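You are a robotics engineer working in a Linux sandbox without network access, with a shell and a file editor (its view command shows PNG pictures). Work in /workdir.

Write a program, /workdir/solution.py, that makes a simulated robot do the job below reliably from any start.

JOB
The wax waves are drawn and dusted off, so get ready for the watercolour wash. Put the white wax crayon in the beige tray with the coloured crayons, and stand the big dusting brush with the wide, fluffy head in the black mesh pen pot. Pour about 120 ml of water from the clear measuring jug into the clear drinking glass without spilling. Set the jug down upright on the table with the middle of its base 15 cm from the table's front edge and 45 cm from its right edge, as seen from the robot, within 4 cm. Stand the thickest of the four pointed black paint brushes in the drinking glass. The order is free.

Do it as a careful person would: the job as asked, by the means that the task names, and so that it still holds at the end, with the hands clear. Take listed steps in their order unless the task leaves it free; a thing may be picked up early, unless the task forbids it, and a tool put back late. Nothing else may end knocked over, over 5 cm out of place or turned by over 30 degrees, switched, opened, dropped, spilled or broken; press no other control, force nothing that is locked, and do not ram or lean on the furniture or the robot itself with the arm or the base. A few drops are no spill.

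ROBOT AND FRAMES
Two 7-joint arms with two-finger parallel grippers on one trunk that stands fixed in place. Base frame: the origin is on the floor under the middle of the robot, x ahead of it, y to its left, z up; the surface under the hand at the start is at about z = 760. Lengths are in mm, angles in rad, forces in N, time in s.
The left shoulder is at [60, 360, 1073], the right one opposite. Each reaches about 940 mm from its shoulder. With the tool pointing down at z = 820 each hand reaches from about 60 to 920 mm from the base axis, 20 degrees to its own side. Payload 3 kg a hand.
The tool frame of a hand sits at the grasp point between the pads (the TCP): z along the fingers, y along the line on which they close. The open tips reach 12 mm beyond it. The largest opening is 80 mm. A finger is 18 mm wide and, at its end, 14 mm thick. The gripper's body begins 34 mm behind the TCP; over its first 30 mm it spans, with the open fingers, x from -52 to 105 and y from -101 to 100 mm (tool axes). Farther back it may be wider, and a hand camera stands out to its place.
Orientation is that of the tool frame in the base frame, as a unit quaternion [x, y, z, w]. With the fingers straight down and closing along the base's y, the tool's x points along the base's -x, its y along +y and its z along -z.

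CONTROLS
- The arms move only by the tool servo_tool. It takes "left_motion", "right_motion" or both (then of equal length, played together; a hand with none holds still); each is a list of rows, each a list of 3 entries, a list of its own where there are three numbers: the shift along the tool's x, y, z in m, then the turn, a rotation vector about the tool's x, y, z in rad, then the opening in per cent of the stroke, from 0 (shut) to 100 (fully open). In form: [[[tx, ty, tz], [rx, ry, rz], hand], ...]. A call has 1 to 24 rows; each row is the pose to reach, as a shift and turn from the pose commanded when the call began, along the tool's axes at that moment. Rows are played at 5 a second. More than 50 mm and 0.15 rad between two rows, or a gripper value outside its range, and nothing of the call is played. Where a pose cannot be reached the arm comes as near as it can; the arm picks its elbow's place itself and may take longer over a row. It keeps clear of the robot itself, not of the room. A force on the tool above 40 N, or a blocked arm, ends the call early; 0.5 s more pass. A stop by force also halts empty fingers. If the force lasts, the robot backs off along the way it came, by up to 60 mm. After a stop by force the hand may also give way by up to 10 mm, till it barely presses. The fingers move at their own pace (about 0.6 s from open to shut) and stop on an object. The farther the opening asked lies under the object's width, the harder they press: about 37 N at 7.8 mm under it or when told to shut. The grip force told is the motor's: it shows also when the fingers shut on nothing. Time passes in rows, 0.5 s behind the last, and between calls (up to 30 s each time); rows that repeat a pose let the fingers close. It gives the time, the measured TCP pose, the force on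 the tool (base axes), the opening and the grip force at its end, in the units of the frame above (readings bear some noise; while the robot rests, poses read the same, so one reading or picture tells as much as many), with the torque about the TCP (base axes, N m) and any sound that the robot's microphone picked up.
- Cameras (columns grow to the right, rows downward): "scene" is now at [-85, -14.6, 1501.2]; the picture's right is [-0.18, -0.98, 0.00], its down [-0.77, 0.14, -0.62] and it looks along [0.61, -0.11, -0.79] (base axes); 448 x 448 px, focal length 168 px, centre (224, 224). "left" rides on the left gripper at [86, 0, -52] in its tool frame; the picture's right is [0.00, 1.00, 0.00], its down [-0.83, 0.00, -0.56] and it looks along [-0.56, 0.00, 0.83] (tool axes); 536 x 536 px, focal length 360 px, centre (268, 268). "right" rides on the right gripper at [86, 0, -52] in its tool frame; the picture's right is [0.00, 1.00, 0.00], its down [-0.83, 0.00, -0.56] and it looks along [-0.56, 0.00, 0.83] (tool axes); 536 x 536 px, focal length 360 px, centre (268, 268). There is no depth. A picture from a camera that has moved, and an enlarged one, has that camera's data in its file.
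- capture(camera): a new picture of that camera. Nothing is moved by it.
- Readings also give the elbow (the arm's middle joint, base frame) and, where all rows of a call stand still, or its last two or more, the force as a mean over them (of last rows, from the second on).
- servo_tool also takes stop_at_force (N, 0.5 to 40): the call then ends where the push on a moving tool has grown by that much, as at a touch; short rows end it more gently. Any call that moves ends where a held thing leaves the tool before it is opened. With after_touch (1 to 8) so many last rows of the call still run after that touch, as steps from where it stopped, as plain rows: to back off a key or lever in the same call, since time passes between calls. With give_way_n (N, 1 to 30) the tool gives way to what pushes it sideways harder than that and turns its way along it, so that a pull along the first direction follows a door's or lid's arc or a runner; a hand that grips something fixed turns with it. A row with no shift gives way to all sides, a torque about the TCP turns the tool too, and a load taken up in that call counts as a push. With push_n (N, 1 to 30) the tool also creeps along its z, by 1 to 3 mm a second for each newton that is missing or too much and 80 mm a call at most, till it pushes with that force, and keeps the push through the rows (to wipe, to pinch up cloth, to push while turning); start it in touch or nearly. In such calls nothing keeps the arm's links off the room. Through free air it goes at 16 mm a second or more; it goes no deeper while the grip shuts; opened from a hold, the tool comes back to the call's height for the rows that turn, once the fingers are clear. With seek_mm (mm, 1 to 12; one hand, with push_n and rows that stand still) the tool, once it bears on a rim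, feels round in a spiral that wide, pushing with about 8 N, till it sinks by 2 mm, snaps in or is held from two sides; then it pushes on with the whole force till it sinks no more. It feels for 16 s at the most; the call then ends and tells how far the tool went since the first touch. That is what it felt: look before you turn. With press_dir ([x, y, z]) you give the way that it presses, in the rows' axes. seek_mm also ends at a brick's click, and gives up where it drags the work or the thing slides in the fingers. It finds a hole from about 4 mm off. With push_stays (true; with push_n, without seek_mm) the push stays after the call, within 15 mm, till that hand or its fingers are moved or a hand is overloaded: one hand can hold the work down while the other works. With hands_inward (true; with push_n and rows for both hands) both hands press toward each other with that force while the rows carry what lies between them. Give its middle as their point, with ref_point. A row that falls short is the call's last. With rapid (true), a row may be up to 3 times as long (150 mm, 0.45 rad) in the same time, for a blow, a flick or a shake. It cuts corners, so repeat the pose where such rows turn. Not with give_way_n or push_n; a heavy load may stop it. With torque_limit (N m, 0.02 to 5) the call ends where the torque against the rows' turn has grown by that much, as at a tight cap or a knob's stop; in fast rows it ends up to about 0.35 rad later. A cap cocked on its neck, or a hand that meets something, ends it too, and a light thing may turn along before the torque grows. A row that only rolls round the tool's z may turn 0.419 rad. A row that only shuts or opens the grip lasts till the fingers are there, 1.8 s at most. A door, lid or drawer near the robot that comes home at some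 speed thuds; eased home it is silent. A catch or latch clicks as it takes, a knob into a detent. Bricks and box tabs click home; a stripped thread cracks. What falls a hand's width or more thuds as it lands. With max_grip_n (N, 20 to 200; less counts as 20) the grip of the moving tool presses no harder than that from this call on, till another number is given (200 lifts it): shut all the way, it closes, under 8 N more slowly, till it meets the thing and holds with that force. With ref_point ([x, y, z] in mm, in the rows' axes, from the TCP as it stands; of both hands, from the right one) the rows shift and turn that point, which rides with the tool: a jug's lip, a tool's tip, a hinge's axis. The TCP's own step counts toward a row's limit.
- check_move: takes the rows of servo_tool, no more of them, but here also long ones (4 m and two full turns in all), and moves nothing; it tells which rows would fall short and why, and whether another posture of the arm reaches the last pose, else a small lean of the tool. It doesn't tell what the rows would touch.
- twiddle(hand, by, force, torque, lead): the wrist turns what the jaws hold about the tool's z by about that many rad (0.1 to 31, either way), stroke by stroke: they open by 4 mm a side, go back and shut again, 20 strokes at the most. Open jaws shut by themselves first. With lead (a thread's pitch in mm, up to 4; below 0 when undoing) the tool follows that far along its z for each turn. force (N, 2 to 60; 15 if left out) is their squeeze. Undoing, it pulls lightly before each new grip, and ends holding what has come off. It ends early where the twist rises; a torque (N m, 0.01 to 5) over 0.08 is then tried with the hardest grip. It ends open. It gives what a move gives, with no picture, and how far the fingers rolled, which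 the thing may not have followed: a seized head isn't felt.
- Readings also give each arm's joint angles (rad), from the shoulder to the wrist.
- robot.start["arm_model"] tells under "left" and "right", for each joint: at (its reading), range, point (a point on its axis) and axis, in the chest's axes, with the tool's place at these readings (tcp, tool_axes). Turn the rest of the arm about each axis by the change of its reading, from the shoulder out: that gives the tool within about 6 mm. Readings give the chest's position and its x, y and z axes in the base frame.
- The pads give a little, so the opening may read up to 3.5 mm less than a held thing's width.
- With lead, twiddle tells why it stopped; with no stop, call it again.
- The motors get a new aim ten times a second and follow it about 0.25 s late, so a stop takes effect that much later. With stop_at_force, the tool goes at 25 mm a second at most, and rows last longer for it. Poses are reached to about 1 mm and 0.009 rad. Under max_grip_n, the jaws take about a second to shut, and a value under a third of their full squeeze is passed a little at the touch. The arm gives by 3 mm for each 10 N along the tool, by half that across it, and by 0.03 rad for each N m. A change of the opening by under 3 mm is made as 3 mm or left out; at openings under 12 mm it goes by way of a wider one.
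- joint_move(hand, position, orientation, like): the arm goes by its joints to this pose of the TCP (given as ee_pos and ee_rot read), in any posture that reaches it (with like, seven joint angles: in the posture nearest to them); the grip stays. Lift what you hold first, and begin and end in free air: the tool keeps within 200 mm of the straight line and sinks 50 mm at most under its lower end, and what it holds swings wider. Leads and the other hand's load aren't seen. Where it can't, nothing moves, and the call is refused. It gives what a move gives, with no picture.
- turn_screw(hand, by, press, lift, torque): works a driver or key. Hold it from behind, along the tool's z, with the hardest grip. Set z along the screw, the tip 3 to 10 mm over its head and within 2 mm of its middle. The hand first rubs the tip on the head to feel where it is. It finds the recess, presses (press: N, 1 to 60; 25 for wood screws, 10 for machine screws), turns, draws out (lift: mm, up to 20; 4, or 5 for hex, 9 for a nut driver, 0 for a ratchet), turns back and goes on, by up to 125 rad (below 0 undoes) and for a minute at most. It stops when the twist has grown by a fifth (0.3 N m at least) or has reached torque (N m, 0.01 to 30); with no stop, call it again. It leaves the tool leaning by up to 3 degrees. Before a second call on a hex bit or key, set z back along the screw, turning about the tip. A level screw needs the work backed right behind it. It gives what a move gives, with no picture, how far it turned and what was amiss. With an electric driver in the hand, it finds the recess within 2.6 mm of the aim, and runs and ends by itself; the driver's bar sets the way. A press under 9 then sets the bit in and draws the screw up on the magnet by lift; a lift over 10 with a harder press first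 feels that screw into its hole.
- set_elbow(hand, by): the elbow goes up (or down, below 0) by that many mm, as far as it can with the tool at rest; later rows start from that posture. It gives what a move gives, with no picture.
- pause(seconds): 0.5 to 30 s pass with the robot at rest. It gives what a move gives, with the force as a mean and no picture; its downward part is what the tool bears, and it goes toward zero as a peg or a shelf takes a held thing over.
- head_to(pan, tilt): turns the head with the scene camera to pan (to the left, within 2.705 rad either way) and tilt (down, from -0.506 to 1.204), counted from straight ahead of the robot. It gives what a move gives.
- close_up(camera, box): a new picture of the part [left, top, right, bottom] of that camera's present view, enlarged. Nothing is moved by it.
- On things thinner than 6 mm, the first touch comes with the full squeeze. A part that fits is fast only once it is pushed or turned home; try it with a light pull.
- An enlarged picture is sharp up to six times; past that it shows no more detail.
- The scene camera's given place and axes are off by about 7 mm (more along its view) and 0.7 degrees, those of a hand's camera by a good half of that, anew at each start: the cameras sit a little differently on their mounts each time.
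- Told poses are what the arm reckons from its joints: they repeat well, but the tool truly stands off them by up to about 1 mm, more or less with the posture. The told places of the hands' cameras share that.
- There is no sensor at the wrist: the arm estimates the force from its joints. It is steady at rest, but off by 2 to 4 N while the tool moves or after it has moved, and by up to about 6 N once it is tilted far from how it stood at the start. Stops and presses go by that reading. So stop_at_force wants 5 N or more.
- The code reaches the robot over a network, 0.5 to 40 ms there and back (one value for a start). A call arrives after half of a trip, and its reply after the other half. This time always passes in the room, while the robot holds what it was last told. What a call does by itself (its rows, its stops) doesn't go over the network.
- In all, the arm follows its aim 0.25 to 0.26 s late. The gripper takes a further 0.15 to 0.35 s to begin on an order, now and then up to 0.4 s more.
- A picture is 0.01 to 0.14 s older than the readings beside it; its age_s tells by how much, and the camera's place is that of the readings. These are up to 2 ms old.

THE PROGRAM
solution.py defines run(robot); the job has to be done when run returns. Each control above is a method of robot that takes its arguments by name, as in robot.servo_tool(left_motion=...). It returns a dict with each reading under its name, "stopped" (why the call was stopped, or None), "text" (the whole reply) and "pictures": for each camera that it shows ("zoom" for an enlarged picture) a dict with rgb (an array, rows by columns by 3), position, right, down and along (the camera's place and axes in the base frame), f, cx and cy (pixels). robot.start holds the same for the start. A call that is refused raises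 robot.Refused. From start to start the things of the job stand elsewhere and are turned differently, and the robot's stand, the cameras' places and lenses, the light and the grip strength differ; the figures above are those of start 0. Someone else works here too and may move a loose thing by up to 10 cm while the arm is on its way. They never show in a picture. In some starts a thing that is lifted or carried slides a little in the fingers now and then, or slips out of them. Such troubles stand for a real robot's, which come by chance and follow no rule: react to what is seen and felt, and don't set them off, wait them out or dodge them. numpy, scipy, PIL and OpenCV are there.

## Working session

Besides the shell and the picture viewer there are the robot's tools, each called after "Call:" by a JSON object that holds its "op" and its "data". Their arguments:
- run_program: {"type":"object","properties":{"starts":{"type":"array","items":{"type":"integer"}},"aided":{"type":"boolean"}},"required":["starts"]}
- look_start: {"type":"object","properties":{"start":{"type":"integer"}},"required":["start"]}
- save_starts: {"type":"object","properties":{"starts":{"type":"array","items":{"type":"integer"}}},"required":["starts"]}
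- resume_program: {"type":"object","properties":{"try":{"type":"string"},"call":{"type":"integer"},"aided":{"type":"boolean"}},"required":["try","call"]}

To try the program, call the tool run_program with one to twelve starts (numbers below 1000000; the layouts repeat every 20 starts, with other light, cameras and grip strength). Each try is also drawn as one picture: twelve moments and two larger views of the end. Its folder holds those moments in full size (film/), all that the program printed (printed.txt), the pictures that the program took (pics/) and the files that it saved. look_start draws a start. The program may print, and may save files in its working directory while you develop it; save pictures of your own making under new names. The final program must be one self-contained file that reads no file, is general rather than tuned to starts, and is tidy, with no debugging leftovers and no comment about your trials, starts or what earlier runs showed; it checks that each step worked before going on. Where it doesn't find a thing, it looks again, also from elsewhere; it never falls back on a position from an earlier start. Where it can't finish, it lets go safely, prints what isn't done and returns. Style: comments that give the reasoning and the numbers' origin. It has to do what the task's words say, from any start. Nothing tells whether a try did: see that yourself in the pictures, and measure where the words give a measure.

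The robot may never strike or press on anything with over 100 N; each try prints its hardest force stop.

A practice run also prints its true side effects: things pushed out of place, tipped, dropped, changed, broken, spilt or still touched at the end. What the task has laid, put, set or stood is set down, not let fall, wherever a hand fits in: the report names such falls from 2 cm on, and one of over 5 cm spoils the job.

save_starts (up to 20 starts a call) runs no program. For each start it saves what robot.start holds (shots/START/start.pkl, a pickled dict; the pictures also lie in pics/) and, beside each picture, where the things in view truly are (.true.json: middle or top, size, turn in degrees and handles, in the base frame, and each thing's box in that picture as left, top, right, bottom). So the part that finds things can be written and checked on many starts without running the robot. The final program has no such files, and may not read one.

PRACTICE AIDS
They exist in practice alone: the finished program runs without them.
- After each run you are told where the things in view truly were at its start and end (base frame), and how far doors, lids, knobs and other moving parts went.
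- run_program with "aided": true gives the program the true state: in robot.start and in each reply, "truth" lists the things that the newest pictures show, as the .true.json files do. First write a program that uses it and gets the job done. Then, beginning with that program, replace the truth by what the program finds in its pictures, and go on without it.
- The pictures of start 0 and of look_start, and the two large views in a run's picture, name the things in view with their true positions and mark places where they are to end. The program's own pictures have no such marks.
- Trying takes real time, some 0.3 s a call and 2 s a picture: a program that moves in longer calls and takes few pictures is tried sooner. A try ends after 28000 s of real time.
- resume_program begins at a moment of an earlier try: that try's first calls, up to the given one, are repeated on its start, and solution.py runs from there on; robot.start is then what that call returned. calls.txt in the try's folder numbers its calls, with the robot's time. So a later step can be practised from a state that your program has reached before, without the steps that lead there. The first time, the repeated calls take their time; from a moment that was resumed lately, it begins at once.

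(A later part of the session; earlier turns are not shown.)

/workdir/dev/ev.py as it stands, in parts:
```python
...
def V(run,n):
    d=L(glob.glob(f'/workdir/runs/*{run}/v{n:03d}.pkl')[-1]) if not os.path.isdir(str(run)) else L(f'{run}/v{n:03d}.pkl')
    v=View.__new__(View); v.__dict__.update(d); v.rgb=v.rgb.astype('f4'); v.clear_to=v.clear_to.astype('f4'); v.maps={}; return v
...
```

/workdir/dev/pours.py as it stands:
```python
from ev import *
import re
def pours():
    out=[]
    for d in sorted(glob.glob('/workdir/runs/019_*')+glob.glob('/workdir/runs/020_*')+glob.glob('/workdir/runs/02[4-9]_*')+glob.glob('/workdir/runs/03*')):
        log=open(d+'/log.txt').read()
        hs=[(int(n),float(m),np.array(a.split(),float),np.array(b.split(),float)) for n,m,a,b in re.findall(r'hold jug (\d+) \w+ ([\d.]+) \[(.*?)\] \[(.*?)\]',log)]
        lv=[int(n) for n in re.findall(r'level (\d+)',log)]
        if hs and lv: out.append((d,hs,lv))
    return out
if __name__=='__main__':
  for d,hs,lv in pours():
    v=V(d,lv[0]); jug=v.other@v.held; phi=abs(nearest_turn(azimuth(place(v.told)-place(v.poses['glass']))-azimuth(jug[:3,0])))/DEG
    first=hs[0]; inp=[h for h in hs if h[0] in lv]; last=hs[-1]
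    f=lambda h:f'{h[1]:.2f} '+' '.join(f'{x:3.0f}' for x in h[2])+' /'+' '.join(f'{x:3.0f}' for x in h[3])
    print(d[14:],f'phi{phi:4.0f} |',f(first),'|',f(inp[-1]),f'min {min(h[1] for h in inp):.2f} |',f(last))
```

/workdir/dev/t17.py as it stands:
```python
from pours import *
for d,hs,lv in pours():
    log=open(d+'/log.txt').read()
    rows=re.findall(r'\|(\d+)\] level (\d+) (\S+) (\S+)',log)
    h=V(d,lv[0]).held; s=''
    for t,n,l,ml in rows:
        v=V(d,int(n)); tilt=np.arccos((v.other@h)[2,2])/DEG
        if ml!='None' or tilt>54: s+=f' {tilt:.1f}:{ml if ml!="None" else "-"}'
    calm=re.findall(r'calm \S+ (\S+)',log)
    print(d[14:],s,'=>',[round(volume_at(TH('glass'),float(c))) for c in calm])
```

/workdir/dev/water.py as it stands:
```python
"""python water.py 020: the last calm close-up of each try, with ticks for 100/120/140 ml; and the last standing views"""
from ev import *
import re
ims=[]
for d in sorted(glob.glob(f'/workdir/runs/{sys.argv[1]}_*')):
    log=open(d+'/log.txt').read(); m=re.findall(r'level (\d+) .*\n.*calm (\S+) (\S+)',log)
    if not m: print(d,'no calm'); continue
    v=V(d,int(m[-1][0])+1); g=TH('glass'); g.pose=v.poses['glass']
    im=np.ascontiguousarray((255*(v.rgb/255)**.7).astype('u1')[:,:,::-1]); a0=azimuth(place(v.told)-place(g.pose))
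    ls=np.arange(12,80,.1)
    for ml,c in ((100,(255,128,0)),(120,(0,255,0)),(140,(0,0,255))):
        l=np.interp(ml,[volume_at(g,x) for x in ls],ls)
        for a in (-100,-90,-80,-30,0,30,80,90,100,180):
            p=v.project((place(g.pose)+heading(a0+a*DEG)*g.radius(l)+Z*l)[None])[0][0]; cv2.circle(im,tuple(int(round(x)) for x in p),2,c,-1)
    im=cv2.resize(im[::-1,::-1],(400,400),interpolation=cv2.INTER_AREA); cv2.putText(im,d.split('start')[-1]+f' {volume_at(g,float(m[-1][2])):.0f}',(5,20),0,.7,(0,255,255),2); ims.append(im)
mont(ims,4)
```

```bash
cd /workdir; cat src/e_water.py; cat src/h_jobs.py
```

```text
# ------------------------------------------------------------------ the water in the glass

def volume_at(glass, level):
    """Millilitres in the glass, a cone's frustum, when the water stands this high over the table."""
    floor = glass.profile[0][0]
    if level is None or level < floor:
        return 0.0
    a, b = glass.radius(floor), glass.radius(level)
    return np.pi * (level - floor) * (a * a + a * b + b * b) / 3000


def changed_level(glass, before, now):
    """The level at which the glass's far wall stops looking different from an earlier picture.

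    Both views are from the same place, a little above the rim. None if nothing differs.
    """
    levels = np.arange(2, 85, 0.5)
    away = azimuth(place(glass.pose) - place(now.told))
    axis = place(glass.pose) + levels[:, None, None] * Z
    wall = axis + heading(away + np.arange(-56, 57, 2) * DEG) * glass.radius(levels)[:, None, None]
    beside = axis + np.outer([-60, -55, -50, 50, 55, 60], heading(away + np.pi / 2))
    (old, new), (old_beside, new_beside) = (
        [sample(view.map("tone", 0.5 * view.scale(axis[0])), view.project(points)[0]) for view in (before, now)]
        for points in (wall, beside))
    exposure = np.median(new_beside / np.maximum(old_beside, 1))
    limit = 2.5 + 3 * np.median(np.abs(new_beside / exposure - old_beside))  # above the grain
    changed = ramp(np.abs(new / exposure - old), 0.7 * limit, 1.5 * limit)
    band = np.cumsum(changed.mean(1) - 0.5)
    band -= np.minimum.accumulate(band)  # peaks at the top of the longest band of changed rows
    return levels[band.argmax()] - 2 if band.max() > 1.5 else None  # ripples and blur reach 2 mm over the level


def calm_level(glass, view, rough):
    """Still water draws a fine line round the glass; find it, near the rough level if there is one."""
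    levels = np.arange(16, 85, 0.25) if rough is None else rough + np.arange(-3, 5, 0.25)
    marks = [part_score(ring(glass.radius(level), level), [view], glass.pose[None], 0.4)[0] for level in levels]
    return levels[np.argmax(marks)] if max(marks) > 0.22 else rough  # the glass's own edges match less


# ------------------------------------------------------------------ carrying a thing somewhere

DRAW_BACK = frame(-55 * Z)  # takes the open fingers clear of what they held


@dataclass
class Grasp:
    tool: np.ndarray
    held: np.ndarray  # the thing's pose in the tool frame once the fingers are shut
    width: float      # of the thing, between the fingers
    opening: float    # of the fingers on the way down
    cost: float


class Job:
    """What all four jobs share: pick a thing up, line it up under the other hand's camera, set it down.

    A job gives its grasps(), and deliveries(hand, held) as costs and paths, each a few
    tool poses that begin in free air.
    """
    release_margin = 34.0    # how much wider than the thing the fingers open to let go
    slide_axis = X           # along which, in its own frame, the thing may slide in the fingers
    slides = range(-45, 46, 3)
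    wobble = (0.7, 2, 0.7)   # degrees by which the pads let it sit otherwise, about the tool's axes
    overtravel = 2.0         # how far under its reckoned seat to feel for the real one
    feel_under = 0.0         # how far under a low grasp to feel for the surface
    first_lift = 15.0        # no higher than needed to try the grip

    def __init__(self, bench, thing, home):
        self.bench, self.thing, self.home = bench, thing, home
        self.hands = (bench.left, bench.right)
        self.alarmed = False
        self.taken_at = self.taken_as = None  # the tool's pose, and the thing's in the tool, when the fingers shut

    def path_costs(self, hand, held, paths, but=()):
        """The arm has to reach along the paths, and hand and load have to fit there."""
        bench = self.bench
        return (bench.reach_cost(hand, np.concatenate([paths, paths[:, -1:] @ DRAW_BACK], 1))
                + bench.room_cost(paths, hand_balls(50), (self.thing, *but))
                + bench.room_cost(paths, balls_at(held, self.thing.balls), (self.thing, self.home))
                + np.where(lowest(balls_at(paths, PALM_BALLS)).min(1) < 22, np.inf, 0))

    # ---- picking up

    def approach(self, deliveries):
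        """Hover over the best grasp from which the thing can be delivered; the hand and the grasp's index."""
        bench, grasps = self.bench, self.grasps()
        tools, helds = np.array([grasp.tool for grasp in grasps]), np.array([grasp.held for grasp in grasps])
        paths = np.stack([raised(tools, HOVER), raised(tools, HOVER / 2), tools], 1)
        squared_up = gap(balls_at(tools @ helds, self.thing.balls), bench.obstacles([self.thing]))
        room = {opening: bench.room_cost(paths, hand_balls(opening, opening / 2, 6), [self.thing])  # as they shut, too
                for opening in {grasp.opening for grasp in grasps}}
        costs = ([grasp.cost + room[grasp.opening][index] for index, grasp in enumerate(grasps)]
                 + np.where(lowest(balls_at(tools, PALM_BALLS)) < 22, np.inf, 0)  # clears flat clutter
                 + np.where(squared_up < min(5, squared_up[0] - 1), np.inf, 0))
        for hand in self.hands:
            bench.park(hand.other)
            here, total, onward = costs + bench.reach_cost(hand, paths[:, ::2]), np.full(len(costs), np.inf), {}
            for index in np.argsort(here):
                key = helds[index].round(2).tobytes()
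                if np.isinf(here[index]) or here[index] > total.min() + 1.5:  # a few runners-up are enough
                    break
                if key not in onward:
                    onward[key] = deliveries(hand, helds[index])[0].min()
                total[index] = here[index] + onward[key]
            hand.set_opening(80)
            index = bench.go_to_best(hand, total, paths)
            if index is not None:
                return hand, index
        return None, None

    def look_before_grasp(self, hand):
        """See whether the thing, or a tall one by it, has been moved; returns those that are not to be seen."""
        bench, tip, missing = self.bench, place(hand.pose()), []
        tall = [thing for thing in (bench.glass, bench.pot, bench.jug)
                if thing in bench.known() and thing.distance(tip) < 250]
        if tall and bench.aim(hand.other, np.mean([place(thing.pose) for thing in tall], 0) + 60 * Z, (420, 500),
                              (50, 35, 65), also_see=[place(thing.pose) + 90 * Z for thing in tall]):
            view = hand.other.look()
            missing = [thing for thing in tall if not bench.spot(thing, [view])]
        view = hand.look()
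        if self.thing in tall:  # its own camera sees too little of it for a search, but is the more exact
            seen = bench.confirm(self.thing, view, self.thing.parts)
        else:  # the far end of a brush may be out of the picture
            seen = (bench.spot(self.thing, [view])
                    or bench.confirm(self.thing, view, in_sight(self.thing.parts, view, self.thing.pose)))
        return [thing for thing in missing if thing is not self.thing] + [self.thing] * (not seen)

    def pick_up(self, deliveries):
        """Returns the hand that holds the thing, or None if no grasp suits these deliveries."""
        sought = []
        for _ in range(6):
            hand, index = self.approach(deliveries)
            if hand is None:
                return None
            before = {thing: thing.pose for thing in self.bench.known()}
            missing = [thing for thing in self.look_before_grasp(hand) if thing not in sought]
            for thing in missing:
                self.bench.find(thing, needed=thing is self.thing)
                sought.append(thing)
            # Up to 8 mm is the error of the earlier look; after a larger shift another grasp may be better.
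            if not missing and all(thing.shift(pose, thing.pose) < 8 for thing, pose in before.items()):
                self.take(hand, self.grasps()[index])
                return hand
        raise Trouble(f"the {self.thing.name} is not where it was seen")

    def just_moved(self, hand):
        """A last look before the fingers shut."""
        return self.bench.has_moved(self.thing, hand.other.look())

    def take(self, hand, grasp):
        """Feel down to the grasp, shut the fingers, and check by their opening that they have the thing."""
        tool = grasp.tool

        def back_out(reason):
            hand.set_opening(grasp.opening)
            hand.move(raised(tool, HOVER), 12.0)
            raise Trouble(reason)

        hand.set_opening(grasp.opening)
        hand.move(raised(tool, HOVER))
        if hand.feel_toward(raised(tool, 8)) > 2:
            back_out(f"the hand met something on its way down to the {self.thing.name}")
        if hand.feel_toward(raised(tool, -self.feel_under if tip_height(tool) < 10 else 0), 1.5):
            hand.move(raised(hand.pose(), 1.0))  # the tips touched down; they must not drag as they shut
        self.alarmed = not self.alarmed and self.just_moved(hand)  # twice in a row, it would be the view's fault
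        if self.alarmed:
            back_out(f"the {self.thing.name} has been moved")
        self.thing.fallen = True  # unless the fingers get it, they may have knocked it
        try:
            hand.set_opening(0)
        except Trouble as trouble:
            back_out(str(trouble))
        if not 0.75 * grasp.width - 3.5 < hand.opening() < grasp.width + 4:  # the pads give by up to 3.5 mm
            back_out(f"the fingers did not get the {self.thing.name}")
        hand.load, hand.held, hand.width = self.thing, grasp.held, hand.opening()
        self.taken_at, self.taken_as, self.thing.fallen, self.thing.perch = hand.pose(), grasp.held, False, frame()
        hand.move(raised(hand.pose(), self.first_lift), 4.0)

    # ---- lining up and setting down

    def possible_holds(self, hand, held, turns, slides, depths=(0,)):
        """Poses of the load if it has turned or slid between the pads; and a weight for each."""
        options = np.array(list(itertools.product(turns, slides, depths)))
        poses = [frame(depth * Z) @ turn(angle * DEG * Y) @ held @ frame(slide * self.slide_axis)
                 for angle, slide, depth in options]
        return hand.pose() @ np.array(poses), 1 - 0.003 * np.abs(options).sum(1)

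    def side_parts(self):
        """What shows of the thing from the side, where a steel ferrule mirrors the dark table."""
        return [part for part in self.thing.parts if part.kind != "white"]

    def measure_hold(self, hand, view, near=None):
        """Fit how the load sits in the fingers; more quickly near a known hold. Tells whether the view shows it.

        No fit starts from the last one's result, or their errors would add up.
        """
        parts = in_sight(self.side_parts(), view, hand.pose() @ hand.held)
        if len(parts) < 2:
            return False
        if near is None:
            poses, weights = self.possible_holds(hand, self.taken_as, range(-30, 31), self.slides, (-6, 0, 6))
        else:
            poses, weights = self.possible_holds(hand, near, range(-12, 13, 2), range(-12, 13, 4))
        pose, match = best_fit(parts, [view], poses, 6 if near is None else 1,
                               (2, 1.5, 2), np.array(self.wobble) * DEG, hand.pose(), weights)
        if match < 0.8 * self.thing.least_score:  # the background is busier than the table
            return False
        hand.held = inverse(hand.pose()) @ pose
        return True

    def toward_watcher(self, hand):
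        """The bearing from the thing's home at which the other hand is most at ease."""
        return azimuth(hand.other.arm.points[0] + 350 * X - place(self.home.pose))

    def watch(self, hand, path, shun):
        """Aim the other hand's camera from the side at where the load goes; the point and reach to enlarge."""
        middle = carried(path[0] @ hand.held, self.thing.balls[:, :3]).mean(0)
        target = place(path[-1] @ hand.held) * [1, 1, 0] + Z * (TABLE + 130)  # half way up to the hand
        side = azimuth(path[0][:3, 1])
        aimed = self.bench.aim(hand.other, target, (430, 520, 620), (30, 42),
                               lambda bearing: 3 * np.sin(bearing - side) ** 4 + shun(bearing),
                               [middle - 30 * Z], path)
        return (target, 210) if aimed else None

    def line_up(self, hand, deliveries, watch, home):
        """Hover at the start of a delivery, and correct till the load and its home are seen to match it.

        Returns the delivery's index, its path, and what the other hand's camera is to enlarge.
        """
        bench, index, window, poor_bearings = self.bench, None, None, []
        for _ in range(7):
            (costs, paths), chosen = deliveries(hand, hand.held), index
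            effort = [0.3 * apart(hand.pose(), path[0])[1] + (k != chosen) for k, path in enumerate(paths)]
            index = bench.go_to_best(hand, costs + effort, paths)
            window = window if index == chosen else None
            if index is None:
                if not bench.park(hand.other):
                    raise Trouble(f"the arm finds no way to take the {self.thing.name} there")
                continue
            window = window or watch(hand, paths[index], lambda bearing: sum(
                4 * ramp(np.cos(bearing - poor), 0.7, 1) for poor in poor_bearings))
            if window is None:
                continue
            view, held, home_pose = hand.other.look(*window), hand.held, home and home.pose
            home_seen, hold_seen = home is None or bench.spot(home, [view]), self.measure_hold(hand, view)
            if not home_seen and poor_bearings:
                hand.move(raised(hand.pose(), 100))
                bench.look_for(home, hand.other)
            if not home_seen or not (hold_seen or poor_bearings):
                poor_bearings.append(azimuth(place(view.told) - window[0]))
                window = None
                continue
            home_shift = home.shift(home_pose, home.pose) if home else 0.0
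            if home_shift < 8 and self.thing.shift(held, hand.held) < 12:  # small enough to correct unseen
                path = deliveries(hand, hand.held)[1][index]
                hand.move(path[0], 10.0)
                return index, path, window
            window = window if home_shift < 25 else None
        raise Trouble(f"the {self.thing.name} could not be lined up")

    def set_down(self, hand, path, window=None):
        """Feel down along the path till the load bears on something, let go and draw the fingers back.

        Given a window, the other hand's camera makes sure that the load's home is still under it.
        """
        way_back = [path[0]]

        def back_out(reason):
            for pose in way_back[::-1]:
                hand.move(pose, 8.0)
            raise Trouble(reason)

        for pose in (*path[1:-1], raised(path[-1], 10)):
< truncated lines 276-531 >
...(self.home.pose)) < 60 and self.stands()
        if fell_in and not self.take_from_cup():  # it is to be set down there, not dropped
            return
        hand = self.holder()
        _, path, window = self.line_up(hand, self.deliveries, self.watch, self.home)
        self.set_down(hand, path, window)
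        hand.move(raised(hand.pose(), 110))
        if not (self.seen_standing([hand.other.look(*window)]) or self.stands()):
            self.thing.fallen = True
            raise Trouble(f"the {self.thing.name} did not stay in the {self.home.name}")


class DusterJob(BrushJob):
    """Handle down, since the head is to stay dry and fluffy; held by the ferrule."""
    title = "stand the dusting brush in the pen pot"
    foot, stations, least_standing = -99.0, (38, 48, 14, -15, -45), 0.52
    best_pitch = 25.0  # then the hand points down at 43 degrees over the cup


class PaintBrushJob(BrushJob):
    """Bristles down, in the water; held by the handle, high enough to keep the fingers over the rim."""
    title = "stand the thick paint brush in the glass"
    foot, stations, least_standing = 113.0, (-20, -5, -35, -50, -65, 10, 40, 65), 0.72
    best_pitch = -25.0


# One finger inside the wall, one outside the handle: the jug cannot nod in this grip as it tilts.
# It is as deep as leaves 2 mm between the gripper's body and the rim.
HANDLE_GRIPS = np.array([frame([79, 0, 113]) @ turn(side * np.pi / 2 * Z) @ DOWN for side in (1, -1)])


class JugShift(Job):
    """Where no hand can get at its handle, the jug is first drawn along the table by its rim."""
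    first_lift = 4.0  # with the leading edge of its base off the table, it cannot tip over that edge

    def __init__(self, jug_job):
        super().__init__(jug_job.bench, jug_job.thing, None)
        self.jug_job, self.hands = jug_job, jug_job.hands

    def grasps(self):
        """Clear of the handle and the spout; a hand that leans along the rim reaches closer to its shoulder."""
        options = list(itertools.product((45, -45, 75, -75, 105, -105, 135, -135), (0, 25, -25), (90, -90)))
        grips = [turn(around * DEG * Z) @ frame([57, 0, 133]) @ turn(lean * DEG * X) @ turn(yaw * DEG * Z) @ DOWN
                 for around, lean, yaw in options]
        return [Grasp(self.thing.pose @ grip, inverse(grip), 3.0, 50.0, 10 * (1 + grip[2, 2])) for grip in grips]

    def deliveries(self, hand, held):
        """Straight toward the fingers, so that the jug trails, and far enough to free the handle."""
        way = unit(place(inverse(held)) * [1, 1, 0])
        poses = np.array([[self.thing.pose @ frame(way * length * share) for share in (0.3, 0.65, 1)]
                          for length in (50, 90, 130, 170)])
        paths = poses @ inverse(held)
        return self.path_costs(hand, held, paths) + self.jug_job.site_costs(hand, poses[:, -1]), paths

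    def run(self):
        """Tells whether there was a way."""
        hand = self.pick_up(self.deliveries)
        if hand is None:
            return False
        costs, paths = self.deliveries(hand, hand.held)
        hand.load, goal = None, paths[costs.argmin()][-1]  # the table still bears it
        try:
            hand.move(raised(goal, self.first_lift), 4.0)
            hand.move(goal, 1.0)
        finally:
            self.thing.pose = hand.pose() @ hand.held
            hand.set_opening(50)
            hand.move(raised(hand.pose(), HOVER), 12.0)
        return True


class JugJob(Job):
    """Pour, watching the level in the glass, and set the jug down at its place."""
    title = "pour the water and set the jug down at its place"
    release_margin, slide_axis, slides = 40.0, Z, range(-20, 5, 4)
    wobble, overtravel = (2, 2, 0.7), 6.0
    wanted = 120.0                      # ml
    goal = np.array([150.0, 450.0, 0])  # from the table's front right corner
    dry_tilt = 35.0                     # degrees; the jug would have to be two thirds full to run at this tilt
    empty_tilt = 82.0                   # degrees; its wall is then nearly level
    flow = 19.0                         # ml for each further degree, from the jug's shape

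    def __init__(self, bench):
        super().__init__(bench, bench.jug, bench.glass)
        self.hands = (bench.right, bench.left)
        self.poured = 0.0

    def grasps(self):
        return [Grasp(self.thing.pose @ grip, inverse(grip), 48.0, 80.0, 0.0) for grip in HANDLE_GRIPS]

    def side_parts(self):
        return [*self.thing.parts, ring(50.5, 0.5)]  # its base, which from above shows only through the water

    def bring_within_reach(self):
        return JugShift(self).run()

    def enough(self):
        return self.poured > self.wanted - 7  # the smallest step adds 10 to 15 ml

    def deliveries(self, hand, held):
        return self.places(hand, held) if self.enough() else self.pours(hand, held)

    def tilted(self, bearing, tilt):
        """The jug with its handle toward a bearing, tilted by so many degrees toward the glass.

        Upright, it hangs low and 100 mm clear of the glass. From the dry tilt on, the lip is
        5 mm past the middle, since a dribble runs back under the spout, and as low as leaves
        12 mm between the jug's wall and the glass's rim.
        """
        aside = 130 * heading(bearing) + Z * (LOW_CARRY + JUG_LIP[2])
        over = -5 * heading(bearing) + Z * (92 + max(16, 45 / np.tan((max(tilt, self.dry_tilt) + 3) * DEG)))
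        lip = place(self.home.pose) + aside + (over - aside) * ramp(tilt, 0, self.dry_tilt)
        return frame(lip) @ turn(bearing * Z) @ turn(-tilt * DEG * Y) @ frame(-JUG_LIP)

    def pours(self, hand, held):
        """Best over the bare table, and from the side that lies between where the jug stood and where it goes."""
        there_and_back = (0, 35, 50, 65, 78, 18)
        poses = np.array([[self.tilted(bearing, tilt) for tilt in there_and_back] for bearing in BEARINGS])
        paths, upright = poses @ inverse(held), poses[:, 0]
        way = sum(np.linalg.norm(place(upright) - place(end), axis=1)
                  for end in (self.thing.pose, self.bench.corner @ frame(self.goal)))
        hides_glass = ramp(np.cos(BEARINGS - self.toward_watcher(hand)), 0, 1)
        frontward = 1 - np.cos(BEARINGS)  # there the table ends, and the other hand has little room to watch
        return (self.path_costs(hand, held, paths) + 3 * (1 - self.bare_under(upright))
                + way / 150 + 2 * hides_glass + 2.5 * frontward), paths

    def places(self, hand, held):
        """At the goal, with the handle any way; up to half the tolerance off it if something is too near."""
        offsets = np.vstack([np.zeros(3), 20 * heading(BEARINGS[::4])])
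        spots = carried(self.bench.corner, self.goal + offsets)
        poses = np.array([self.thing.resting(*spot[:2], yaw) for spot in spots for yaw in BEARINGS[::2]])
        paths = np.stack([raised(poses, LOW_CARRY), poses], 1) @ inverse(held)
        room = self.bench.room_cost(poses[:, None], self.thing.balls, [self.thing])
        off_goal = np.repeat(np.linalg.norm(offsets, axis=1), len(BEARINGS[::2]))
        return self.path_costs(hand, held, paths) + room + off_goal / 6, paths

    def watch_glass(self, hand, path, shun):
        """From low down and beside the jug, with the bare dark table behind the glass to show the water."""
        base, handle = place(self.home.pose), azimuth((path[0] @ hand.held)[:3, 0])
        backdrop = np.array([[-x, y, 0] for x in range(60, 200, 20) for y in (-30, 0, 30)])

        def dislike(bearing):
            from_handle = abs(nearest_turn(bearing - handle)) / DEG
            return (np.interp(from_handle, [45, 70, 100, 135, 180], [12, 1, 0, 0, 3]) + shun(bearing)
                    + 5 * (1 - self.bench.bare_share(carried(frame(base) @ turn(bearing * Z), backdrop))))

        target = base + 110 * Z + 35 * heading(handle)  # toward the jug, so that it shows while it is still aside
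        aimed = self.bench.aim(hand.other, target, (380, 320, 450), (22, 30), dislike, [base + 20 * Z], path)
        return (target + 70 * heading(handle), 220) if aimed else None

    @staticmethod
    def tilt_in(hand):
        return np.arccos((hand.pose() @ hand.held)[2, 2]) / DEG

    def tilt_to(self, hand, bearing, goal, wait=0):
        """Turn the jug about its lip, 10 degrees a second at most, then hold it for some rows."""
        start = self.tilt_in(hand)
        poses = [self.tilted(bearing, tilt) @ inverse(hand.held)
                 for tilt in np.linspace(start, goal, 3 + int(abs(goal - start) / 2))[1:]]
        hand.follow(straight(hand.pose(), poses[0], 10.0, 0.04) + poses[1:] + poses[-1:] * wait)

    def check_aim(self, hand, window, lined_up):
        """See how the jug sits in the fingers, and that the glass has not been moved. Returns the picture."""
        glass, view = self.home, hand.other.look(*window)
        self.measure_hold(hand, view, lined_up)
        pose, match = settle(glass, [view], glass.pose)
        if match < 0.75 * glass.least_score or glass.shift(pose, glass.pose) > 8:
            raise Trouble("the glass is no longer in front of the jug")
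        return view

    def measure_calm(self, hand, window, before):
        """The millilitres in the glass, from a sharp picture of the still water."""
        glass = self.home
        rough = changed_level(glass, before, hand.other.look(*window))
        level = calm_level(glass, hand.other.look(place(glass.pose) + 46 * Z, 70), rough)
        return volume_at(glass, level)

    def fill(self, hand, bearing):
        """Tilt on in ever smaller steps, and see after each what the glass holds."""
        glass, lined_up, before, running = self.home, hand.held, None, False
        window = place(glass.pose) + 120 * Z + 25 * heading(bearing), 155
        while not self.enough():
            early = self.tilt_in(hand) < 48  # it would have to be half full to run yet
            step = 5.0 if early else np.clip(0.7 * (self.wanted - self.poured) / self.flow, 0.5, 2.0)
            if self.tilt_in(hand) + step > self.empty_tilt:
                raise Trouble("the jug is empty")
            self.tilt_to(hand, bearing, self.tilt_in(hand) + step, 0 if early else 6)
            view = self.check_aim(hand, window, lined_up)
            level = before and changed_level(glass, before, view)
            if level is None and (before is None or early):
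                before = view  # the latest dry one, since the jug's reflection in the glass changes as it comes down
            # Once it runs, each step adds two thirds of the reckoned flow at least, even if ripples hide that.
            self.poured = max(volume_at(glass, level), self.poured + running * 0.65 * self.flow * step)
            running = running or volume_at(glass, level) > 35
            if self.enough():  # stop the flow and let the water calm down, to be sure
                tilt = self.tilt_in(hand)
                self.tilt_to(hand, bearing, tilt - 6, 18)
                self.poured, running = self.measure_calm(hand, window, before), False
                if not self.enough():
                    self.tilt_to(hand, bearing, tilt)
        print(f"The glass holds about {self.poured:.0f} ml.")

    def pour(self, hand):
        index, _, window = self.line_up(hand, self.pours, self.watch_glass, self.home)
        bearing, lined_up = BEARINGS[index], hand.held
        try:
            for tilt in (12, 24, self.dry_tilt):  # some 30 mm at a time, too little to upset a glass put in the way
                self.tilt_to(hand, bearing, tilt)
                self.check_aim(hand, window, lined_up)
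            self.fill(hand, bearing)
        finally:
            if hand.load is not None:
                self.tilt_to(hand, bearing, min(self.dry_tilt, self.tilt_in(hand)), 5)  # the last drops fall in
                self.tilt_to(hand, bearing, 0)

    def at_its_place(self):
        stands = place(inverse(self.bench.corner) @ self.thing.pose)
        print(f"The jug stands {stands[0]:.0f} mm from the front edge and {stands[1]:.0f} mm from the right one.")
        return np.linalg.norm(stands - self.goal) < 30  # of the 40 mm allowed, 10 are kept for the cameras' error

    def run(self):
        bench = self.bench
        if not self.enough():
            self.pour(self.holder())
        elif not self.in_hand():
            bench.find(self.thing)
            if self.at_its_place():
                return
        hand = self.holder()
        bench.park(hand.other)
        _, path, window = self.line_up(hand, self.places, self.watch, None)
        self.set_down(hand, path)
        hand.move(raised(hand.pose(), 80))
        if not bench.spot(self.thing, [hand.other.look(*window)]):
            bench.find(self.thing)
        if not self.at_its_place():
            raise Trouble("the jug stands off its place")


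# ------------------------------------------------------------------ the whole job

def look_round(bench, surveys):
    """Find the table's corner and whatever has not been seen yet, looking again for what is missing."""
    for _ in range(surveys):
        missing = [thing for thing in bench.things if thing.pose is None]
        if bench.corner is not None and not missing:
            return
        bench.survey()
        for thing in missing:
            bench.search_table(thing)


def attempt(robot, step, tries):
    """Run a step till it works; tells whether it did."""
    for _ in range(tries):
        try:
            step()
            return True
        except (Trouble, robot.Refused) as trouble:
            print(f"Trouble: {trouble}.")
            if isinstance(trouble, Lost):
                break
    return False


def carry_out(robot, job):
    """Do a job and leave the hands empty; tells whether it is done."""
    if any(pose is None for pose in (job.bench.corner, job.thing.pose, job.home.pose)):
        return False
    done = attempt(robot, job.run, 5)
    for way, tries in ((job.put_aside, 3), (job.let_go, 1)):
        attempt(robot, lambda: job.in_hand() and way(job.in_hand()), tries)
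    return done


def run(robot):
    bench = Bench(robot)
    attempt(robot, lambda: look_round(bench, 3), 2)
    jug_job = JugJob(bench)
    # The dry things go first, so that little is carried past the full glass.
    jobs = [CrayonJob(bench, bench.crayon, bench.tray), DusterJob(bench, bench.duster, bench.pot),
            jug_job, PaintBrushJob(bench, bench.brush, bench.glass)]
    # What fails at first may go once the rest is out of the way, and the jug has to be still at its place.
    again = [job for job in jobs if not carry_out(robot, job) or job is jug_job]
    attempt(robot, lambda: look_round(bench, 1), 1)
    undone = [job.title for job in again if not carry_out(robot, job)]
    for hand in (bench.left, bench.right):
        attempt(robot, lambda: bench.park(hand), 2)
    print("Not done: " + "; ".join(undone) + "." if undone else "All done.")
```

```bash
cd /workdir/dev; python t17.py | tail -8; python water.py 030; cat ../runs/030_start224/printed.txt; grep -nE "hold jug|level|calm" ../runs/030_start224/log.txt | tail -70; cat debug.py
```

```text
030_start224  56.2:- 58.1:- 60.0:- 61.8:- 64.2:- 66.2:- 68.0:- 70.2:- 72.0:- 74.0:- 76.2:- 78.2:167 72.4:- => [169]
030_start225  54.4:- 56.7:- 58.2:- 60.4:- 62.4:- 64.7:0 66.5:19 68.6:51 70.6:72 72.1:94 72.9:107 73.6:115 67.6:117 => [119]
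030_start226  55.7:- 57.5:- 59.7:0 61.5:21 63.5:51 65.7:83 67.2:107 67.2:126 61.7:121 => [121]
030_start228  54.7:- 56.6:- 58.9:- 60.7:- 62.8:- 65.1:17 66.9:36 68.8:72 70.6:100 71.3:115 65.4:113 => [115]
030_start229  55.6:- 57.7:- 59.5:- 61.7:- 63.6:- 65.7:12 67.6:35 69.5:60 71.8:87 72.7:107 73.3:121 67.5:119 => [121]
030_start230  54.5:- 56.6:- 58.4:- 60.8:12 62.4:29 64.7:61 66.6:100 67.4:121 61.6:121 => [123]
030_start231  55.1:- 57.0:- 59.1:- 61.3:- 63.1:17 65.4:58 67.3:89 68.4:113 69.0:124 62.9:122 => [123]
030_start234  55.6:- 57.5:- 59.8:- 61.7:- 63.4:17 65.9:52 67.6:83 69.0:111 69.9:126 63.9:126 => [128]
Trouble: the dusting brush slipped out of the fingers.
The glass holds about 169 ml.
The jug stands 150 mm from the front edge and 449 mm from the right one.
The jug stands 152 mm from the front edge and 450 mm from the right one.
All done.
62:[531|302] hold jug 29 True 0.67 [ 2.6 -0.4  0.1] [ 1.1 -2.6  5.8] (409.9,-261.9,780.6 y-45 t3)
66:[540|305] hold jug 30 True 0.69 [ 2.9  0.3 -0.4] [-0.6 -2.4  5.1] (403.9,-257.7,789.9 y-44 t1)
67:[551|309] hold jug 31 True 0.67 [ 2.9 -0.5 -0.7] [ 0.8 -2.5  5.6] (392.1,-244.9,799.0 y-45 t12)
68:[558|311] hold jug 32 True 0.72 [ 2.9  0.  -1.1] [ 0.  -2.9  5.3] (377.4,-228.5,815.0 y-45 t24)
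69:[565|313] hold jug 33 True 0.70 [ 2.9  0.1 -0.8] [ 0.2 -2.5  4.9] (357.5,-210.9,832.1 y-45 t35)
70:[571|315] hold jug 34 True 0.69 [ 2.9  0.1 -1.3] [-1.  -2.   4.6] (364.0,-215.5,835.3 y-45 t40)
71:[577|316] hold jug 35 True 0.68 [ 3.   0.  -1.7] [-0.7 -2.   4.9] (366.2,-220.1,840.5 y-44 t45)
72:[577|316] level 35 None None
73:[582|318] hold jug 36 True 0.66 [ 3.   0.1 -1.3] [ 1.1 -1.2  5.1] (368.6,-221.9,847.4 y-46 t50)
74:[582|318] level 36 None None
75:[604|320] hold jug 37 True 0.66 [ 2.8  0.1 -1.3] [ 0.6 -1.4  5.3] (371.6,-222.8,851.3 y-45 t52)
76:[604|320] level 37 None None
77:[627|323] hold jug 38 True 0.64 [ 2.8  0.  -1.3] [ 1.6 -0.8  5.6] (370.5,-223.6,853.5 y-45 t54)
78:[627|323] level 38 None None
79:[652|326] hold jug 39 True 0.62 [ 2.9 -0.  -1.5] [ 1.4 -1.1  5.7] (372.4,-224.4,857.2 y-44 t56)
80:[652|326] level 39 None None
81:[680|328] hold jug 40 True 0.64 [ 3.  -0.1 -1.8] [ 1.1 -0.5  5.6] (372.2,-224.8,861.3 y-44 t58)
82:[680|328] level 40 None None
83:[706|331] hold jug 41 True 0.63 [ 2.8 -0.  -1.9] [ 1.6 -0.8  6.1] (372.1,-225.5,864.9 y-45 t60)
84:[706|331] level 41 None None
85:[733|333] hold jug 42 True 0.62 [ 3.5  0.3 -0.9] [ 0.8 -1.   3.1] (373.7,-222.7,870.2 y-47 t62)
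86:[733|333] level 42 None None
87:[777|336] hold jug 43 True 0.66 [ 3.6 -0.1 -0.6] [ 0.9 -0.6  3.3] (373.1,-225.2,873.3 y-45 t65)
88:[777|336] level 43 None None
89:[836|338] hold jug 44 True 0.66 [ 3.6  0.1 -1.2] [ 0.7 -0.7  3.5] (372.6,-225.8,877.4 y-44 t67)
90:[836|338] level 44 None None
91:[892|341] hold jug 45 True 0.65 [ 3.5  0.2 -1.1] [ 0.5 -0.5  3.4] (372.6,-223.9,882.9 y-46 t69)
92:[892|341] level 45 None None
93:[948|344] hold jug 46 True 0.67 [ 3.2  0.4 -1.6] [ 0.5 -0.5  4.4] (371.5,-225.3,886.9 y-43 t71)
94:[948|344] level 46 None None
95:[993|346] hold jug 47 True 0.69 [ 3.   0.1 -1.5] [ 0.8 -0.8  4.5] (372.0,-223.4,892.9 y-46 t72)
96:[993|346] level 47 None None
97:[1033|349] hold jug 48 True 0.66 [ 3.   0.1 -1.3] [ 1.4 -0.4  4.8] (371.1,-224.0,897.1 y-46 t74)
98:[1033|349] level 48 None None
99:[1076|351] hold jug 49 True 0.68 [ 3.1 -0.  -0.9] [ 1.6 -0.3  4.4] (369.7,-222.4,903.0 y-46 t76)
100:[1076|351] level 49 None None
101:[1120|354] hold jug 50 True 0.64 [ 3.1 -0.1 -1.5] [ 0.4 -0.5  3.9] (370.3,-220.2,909.6 y-41 t78)
102:[1120|354] level 50 57.5 167
103:[1156|359] level 51 None None
104:[1159|359] calm None 58.0
108:[1229|384] hold jug 53 True 0.54 [ 4.   0.2 -0.4] [-0.7 -1.   3.8] (374.1,-296.3,789.0 y-31 t1)


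# ---- DEV ONLY
import pickle as _pk, time as _tm, os as _os, traceback as _tb
_N=[0]; _T0=_tm.time(); _B=[]
def _log(*a):
    with open('log.txt','a') as f: print(f'[{_tm.time()-_T0:.0f}|{_B[0].left.readings["t"] if _B else 0:.0f}]',*a,file=f)
def _ps(p): return 'None' if p is None else f'({p[0,3]:.1f},{p[1,3]:.1f},{p[2,3]:.1f} y{azimuth(p[:3,0])/DEG:.0f} t{np.arccos(np.clip(abs(p[2,2]),0,1))/DEG:.0f})'
def _wrap(owner,name,after):
    g=globals(); f=g[name] if owner is None else getattr(owner,name)
    def w(*a,**k):
        r=f(*a,**k)
        try: after(r,*a,**k)
        except Exception as e: _log('debug error',name,repr(e))
        return r
    g.__setitem__(name,w) if owner is None else setattr(owner,name,w)
def _look(v,hand,*a):
    v.n=_N[0]; _N[0]+=1
    _pk.dump(dict(rgb=v.rgb.astype('u1'),told=v.told,mount=v.mount.copy(),f=v.f,centre=v.centre,clear_to=v.clear_to.astype('f2'),robot_balls=v.robot_balls,own=hand.pose(),own_held=hand.held,cam=hand.name,n=v.n,other=hand.other.pose(),held=hand.other.held,poses={t.name:t.pose for t in _B[0].things}),open(f'v{v.n:03d}.pkl','wb'))
_wrap(Hand,'look',_look)
_wrap(Bench,'__init__',lambda r,s,robot:_B.append(s))
_F=[]
_wrap(None,'fit',lambda r,parts,views,*a,**k:_F.append(r))
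_wrap(Bench,'search_table',lambda r,s,t:_log('table',t.name,r,_ps(t.pose),np.sort([f[1] for f in _F[-8:]])[::-1][:3].round(2)))
_wrap(Bench,'survey',lambda r,s:_log('survey',len(s.overview),_ps(s.corner)))
_wrap(Bench,'spot',lambda r,s,t,vs:_log('spot',t.name,[v.n for v in vs],r,_ps(t.pose),f'same {_F[-9][1]:.2f} other',round(max([f[1] for f in _F[-8:] if apart(f[0],_F[-9][0])[0]>12]+[0]),2)))
_G=[(0,0)]
_wrap(None,'best_fit',lambda r,*a,**k:_G.append(r))
_wrap(None,'fit_perch',lambda r,t,vs:_log('perch',t.name,[v.n for v in vs],round(_G[-1][1],2),_ps(t.pose)))
_wrap(Job,'measure_hold',lambda r,s,h,v,*a,**k:_log('hold',s.thing.name,v.n,r,f'{_G[-1][1]:.2f}',(rotation_of(h.held@inverse(h.held0))/DEG).round(1),place(h.held@inverse(h.held0)).round(1),_ps(h.pose()@h.held)))
def _take(r,s,h,g): tool,held=g.tool,g.held; h.held0=held; _log('took',s.thing.name,h.name,_ps(tool),'at',place(inverse(held)).round(0),'width',h.width,h.readings[h.name+'_finger_force'])
_wrap(Job,'take',_take)
_wrap(Bench,'go_to_best',lambda r,s,h,c,p:_log('best',h.name,r,None if r is None else (round(float(c[r]),1),int((c<c[r]).sum())),int(np.isfinite(c).sum()),_ps(h.pose()),h.joints().round(1)))
_wrap(Hand,'feel_toward',lambda r,h,g,*a:r and _log('felt',h.name,round(r,1),_ps(h.pose()),h.readings[h.name+'_ft_force']))
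_wrap(Hand,'can_follow',lambda r,h,p,*a:r or _log('cannot',h.name,_ps(p[-1])))
_wrap(None,'changed_level',lambda r,g,b,v:_log('level',v.n,r,r and round(volume_at(g,r))))
_wrap(None,'calm_level',lambda r,g,v,x:_log('calm',x,r))
_wrap(BrushJob,'seen_standing',lambda r,s,v:_log('standing',[w.n for w in v],r,round(max(f[1] for f in _F[-6:]),2),_ps(s.thing.pose)))
_wrap(Trouble,'__init__',lambda r,s,m:_log('TROUBLE',m))
_wrap(CrayonJob,'measure_hold',lambda r,s,h,v,*a,**k:_log('hold crayon',_N[0]-1,(rotation_of(h.held@inverse(h.held0))/DEG).round(1),place(h.held@inverse(h.held0)).round(1)))
for _c in (StickJob,Job): _wrap(_c,'just_moved',lambda r,s,h:_log('just_moved',s.thing.name,_N[0]-1,r))
_wrap(Bench,'route',lambda r,s,h,g,z:h.load is s.jug and _log('route',z))
_cf=Bench.confirm
def _confirm(t,v,p):
    r=_cf(t,v,p); _log('confirm',t.name,v.n,r,len(p),round(_F[-1][1],2),_ps(t.pose)); return r
Bench.confirm=staticmethod(_confirm)
_run=run
def run(robot):
    try: _run(robot)
    except Exception as e: _log('CRASH',_tb.format_exc()); print('CRASH',repr(e))
    import resource; _log('end',resource.getrusage(0).ru_maxrss//1024,'MB',round(_tm.process_time()))
```

View /tmp/m.png

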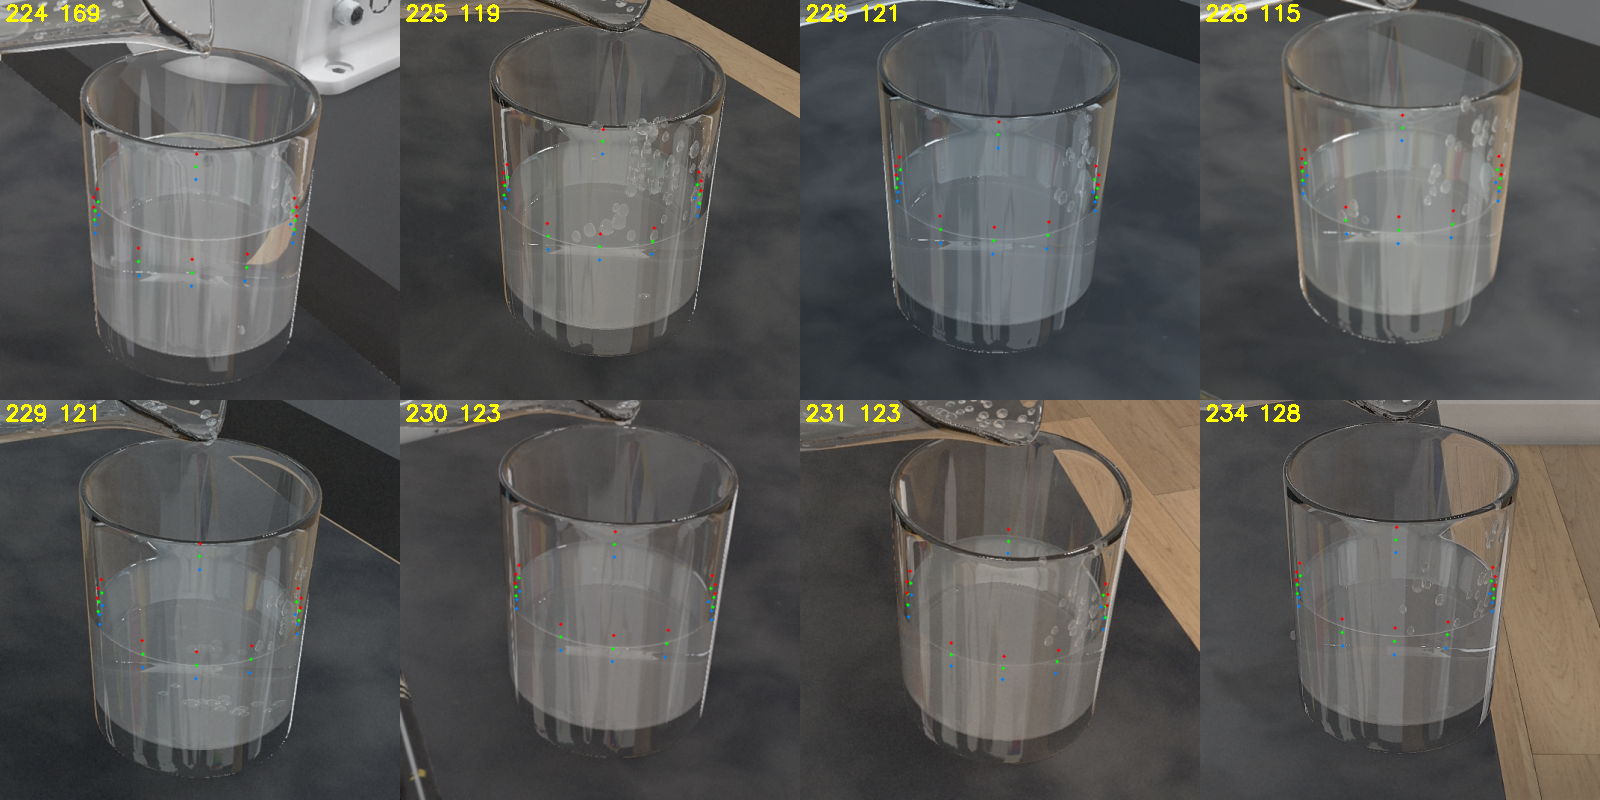

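```bash
cd /workdir/dev; cat ev.py; cat t22.py | head -60; cat > t40.py <<'EOF'
from ev import *
import sys
run='030_start224'
ims=[]
for n in (35,36,37,42,43,44,45,46,47,48,49,50):
    v=V(run,n); im=v.rgb.astype('u1').copy()
    cv2.putText(im,str(n),(10,30),0,1,(255,255,0),2)
    ims.append(cv2.resize(im,(400,400)))
cv2.imwrite('/tmp/m.png',cv2.cvtColor(np.vstack([np.hstack(ims[i:i+4]) for i in (0,4,8)]),cv2.COLOR_RGB2BGR))
EOF
python t40.py
```

```text
"""offline helpers"""
import glob,pickle,sys,time,os
src=''.join(open(f).read() for f in sorted(glob.glob('/workdir/src/[a-z]_*.py')))
open('/tmp/all.py','w').write(src); exec(compile(src,'/tmp/all.py','exec'))
np.set_printoptions(precision=2,suppress=True,linewidth=170)
def L(f): return pickle.load(open(f,'rb'))
def tool(st,h): return frame(st[h+'_ee_pos'],Rotation.from_quat(st[h+'_ee_rot']).as_matrix())
def camof(d):
    for h in SIDE:
        if np.linalg.norm(place(tool(d['state'],h)@CAMERA)-d['position'])<10: return h
    return 'scene'
def mkview(d,mounts):
    st=d['state']; cam=camof(d)
    balls=np.vstack([balls_at(tool(st,h),finger_balls(st[h+'_opening']) if h==cam else hand_balls(st[h+'_opening'])) for h in SIDE])
    v=View(d,mounts[cam],balls); v.cam=cam; v.truth=d.get('truth'); v.state=st; return v
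NAMES={'glass':'brush glass','pen pot':'pen pot','jug':'measuring jug','tray':'crayon tray','white crayon':'white wax crayon','dusting brush':'soft dusting brush','thick paint brush':'thick paint brush'}
def truepose(th,truth):
    t=truth[NAMES[th.name]]; c=np.array(t.get('centre',t.get('top'))); a=t['yaw']*DEG
    if th.name=='jug': c=c-14.5*heading(a)
    return th.resting(c[0],c[1],a)
def allthings(): return [make_glass(),make_duster(),make_tray(),make_pot(),make_paint_brush(),make_crayon(),make_jug()]
def draw(v,items,sc=1):
    im=cv2.resize((255*(v.rgb/255)**.75*(.6+.4*(v.clear_to>2000)[...,None])).astype('u1')[:,:,::-1],None,fx=sc,fy=sc,interpolation=cv2.INTER_CUBIC)
    for parts,pose in items:
        for p in parts:
            P=carried(pose if p.spin is None else facing(pose[None],p.spin,v)[0][0],p.points)
            for u in v.project(P)[0]:
                if abs(u).max()<3000: cv2.circle(im,tuple(int(round(x)) for x in (u+.5)*sc-.5),1,(0,255,0) if p.kind=='edge' else (255,0,255),-1)
    return im
def mont(ims,cols,size=None,out='/tmp/m.png'):
    if size: ims=[cv2.resize(i,(size,size),interpolation=cv2.INTER_AREA) for i in ims]
    ims=list(ims)
    while len(ims)%cols: ims.append(ims[0]*0)
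    cv2.imwrite(out,np.vstack([np.hstack(ims[i:i+cols]) for i in range(0,len(ims),cols)]))
def newmounts(): return {k:np.zeros(6) for k in ('left','right','scene')}
SURV=sorted(glob.glob('/workdir/runs/00[78]_*'))
def V(run,n):
    d=L(glob.glob(f'/workdir/runs/*{run}/v{n:03d}.pkl')[-1]) if not os.path.isdir(str(run)) else L(f'{run}/v{n:03d}.pkl')
    v=View.__new__(View); v.__dict__.update(d); v.rgb=v.rgb.astype('f4'); v.clear_to=v.clear_to.astype('f4'); v.maps={}; return v
def TH(name): return {t.name:t for t in allthings()}[name]
def parts_report(th,views,pose,blur=.6): return ' '.join(f'{p.kind}{part_score(p,views,pose[None],blur)[0]:.2f}' for p in th.parts)+f' = {score(th.parts,views,pose[None],blur)[0]:.2f}'
def share_seen(parts, views, pose):
    points = carried(pose, np.vstack([part.points for part in parts]))[None]
    return max(float(view.sees(*view.project(points)).mean()) for view in views)
def jobs_in_order(b): return [CrayonJob(b,b.crayon,b.tray),DusterJob(b,b.duster,b.pot),JugJob(b),PaintBrushJob(b,b.brush,b.glass)]
def survey_of(run):
    "the first survey's views with the calibrated mounts, and the true crayon pose"
    import re
    d=glob.glob(f'/workdir/runs/*{run}')[-1]; vs=[V(run,n) for n in range(7)]; mounts={}
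    for n in range(7,40):
        w=V(run,n); mounts[w.cam]=w.mount
        if len(mounts)==2: break
    for v in vs: v.mount=mounts[v.cam]; v.clear_to=v.robot_depths()
    x,y=map(float,re.search(r'survey \d+ \(([-\d.]+),([-\d.]+)',open(d+'/log.txt').read()).groups())
    corner=frame([round((x-20)/50)*50+20,round(y/50)*50,760])
    return vs,corner,TH('white crayon').resting(corner[0,3]+466,corner[1,3]+805,93*DEG)
RUNS=[f'013_start{s}' for s in (62,64,74,75,91)]+[f'019_start{s}' for s in (101,103,105,106,107,108,109,116)]
from pours import *
g=TH('glass')
for d,hs,lv in pours():
    log=open(d+'/log.txt').read(); m=re.findall(r'level (\d+) .*\n.*calm (\S+) (\S+)',log)
    if not m: continue
    v=V(d,int(m[-1][0])+1); g.pose=v.poses['glass']; L=np.arange(16,84,.25)
    s=np.array([part_score(ring(g.radius(l),l),[v],g.pose[None],.4)[0] for l in L]); c=float(m[-1][2])
    far=np.abs(L-c)>3
    # strength of the difference cue
    b=V(d,lv[2]); w=V(d,int(m[-1][0])); levels=np.arange(2,85,.5); away=azimuth(place(g.pose)-place(w.told)); axis=place(g.pose)+levels[:,None,None]*Z
    wall=axis+heading(away+np.arange(-56,57,2)*DEG)*g.radius(levels)[:,None,None]; beside=axis+np.outer([-60,-55,-50,50,55,60],heading(away+np.pi/2))
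    (old,new),(ob,nb)=([sample(x.map('tone',.5*x.scale(axis[0])),x.project(p)[0]) for x in (b,w)] for p in (wall,beside))
    e=np.median(nb/np.maximum(ob,1)); lim=2.5+3*np.median(np.abs(nb/e-ob)); ch=ramp(np.abs(new/e-old),.7*lim,1.5*lim).mean(1)
    el=np.arcsin(unit(place(w.told)-place(g.pose)-45*Z)[2])/DEG
    print(d[14:],c,f'true {s[~far].max():.2f} false {s[far].max():.2f}@{L[far][s[far].argmax()]:.0f} | el {el:.0f} lim {lim:.1f} diff {np.median((new/e-old)[(levels>20)&(levels<40)]):.1f} under {ch[(levels>15)&(levels<42)].mean():.2f} over {ch[(levels>50)&(levels<70)].mean():.2f}')
```

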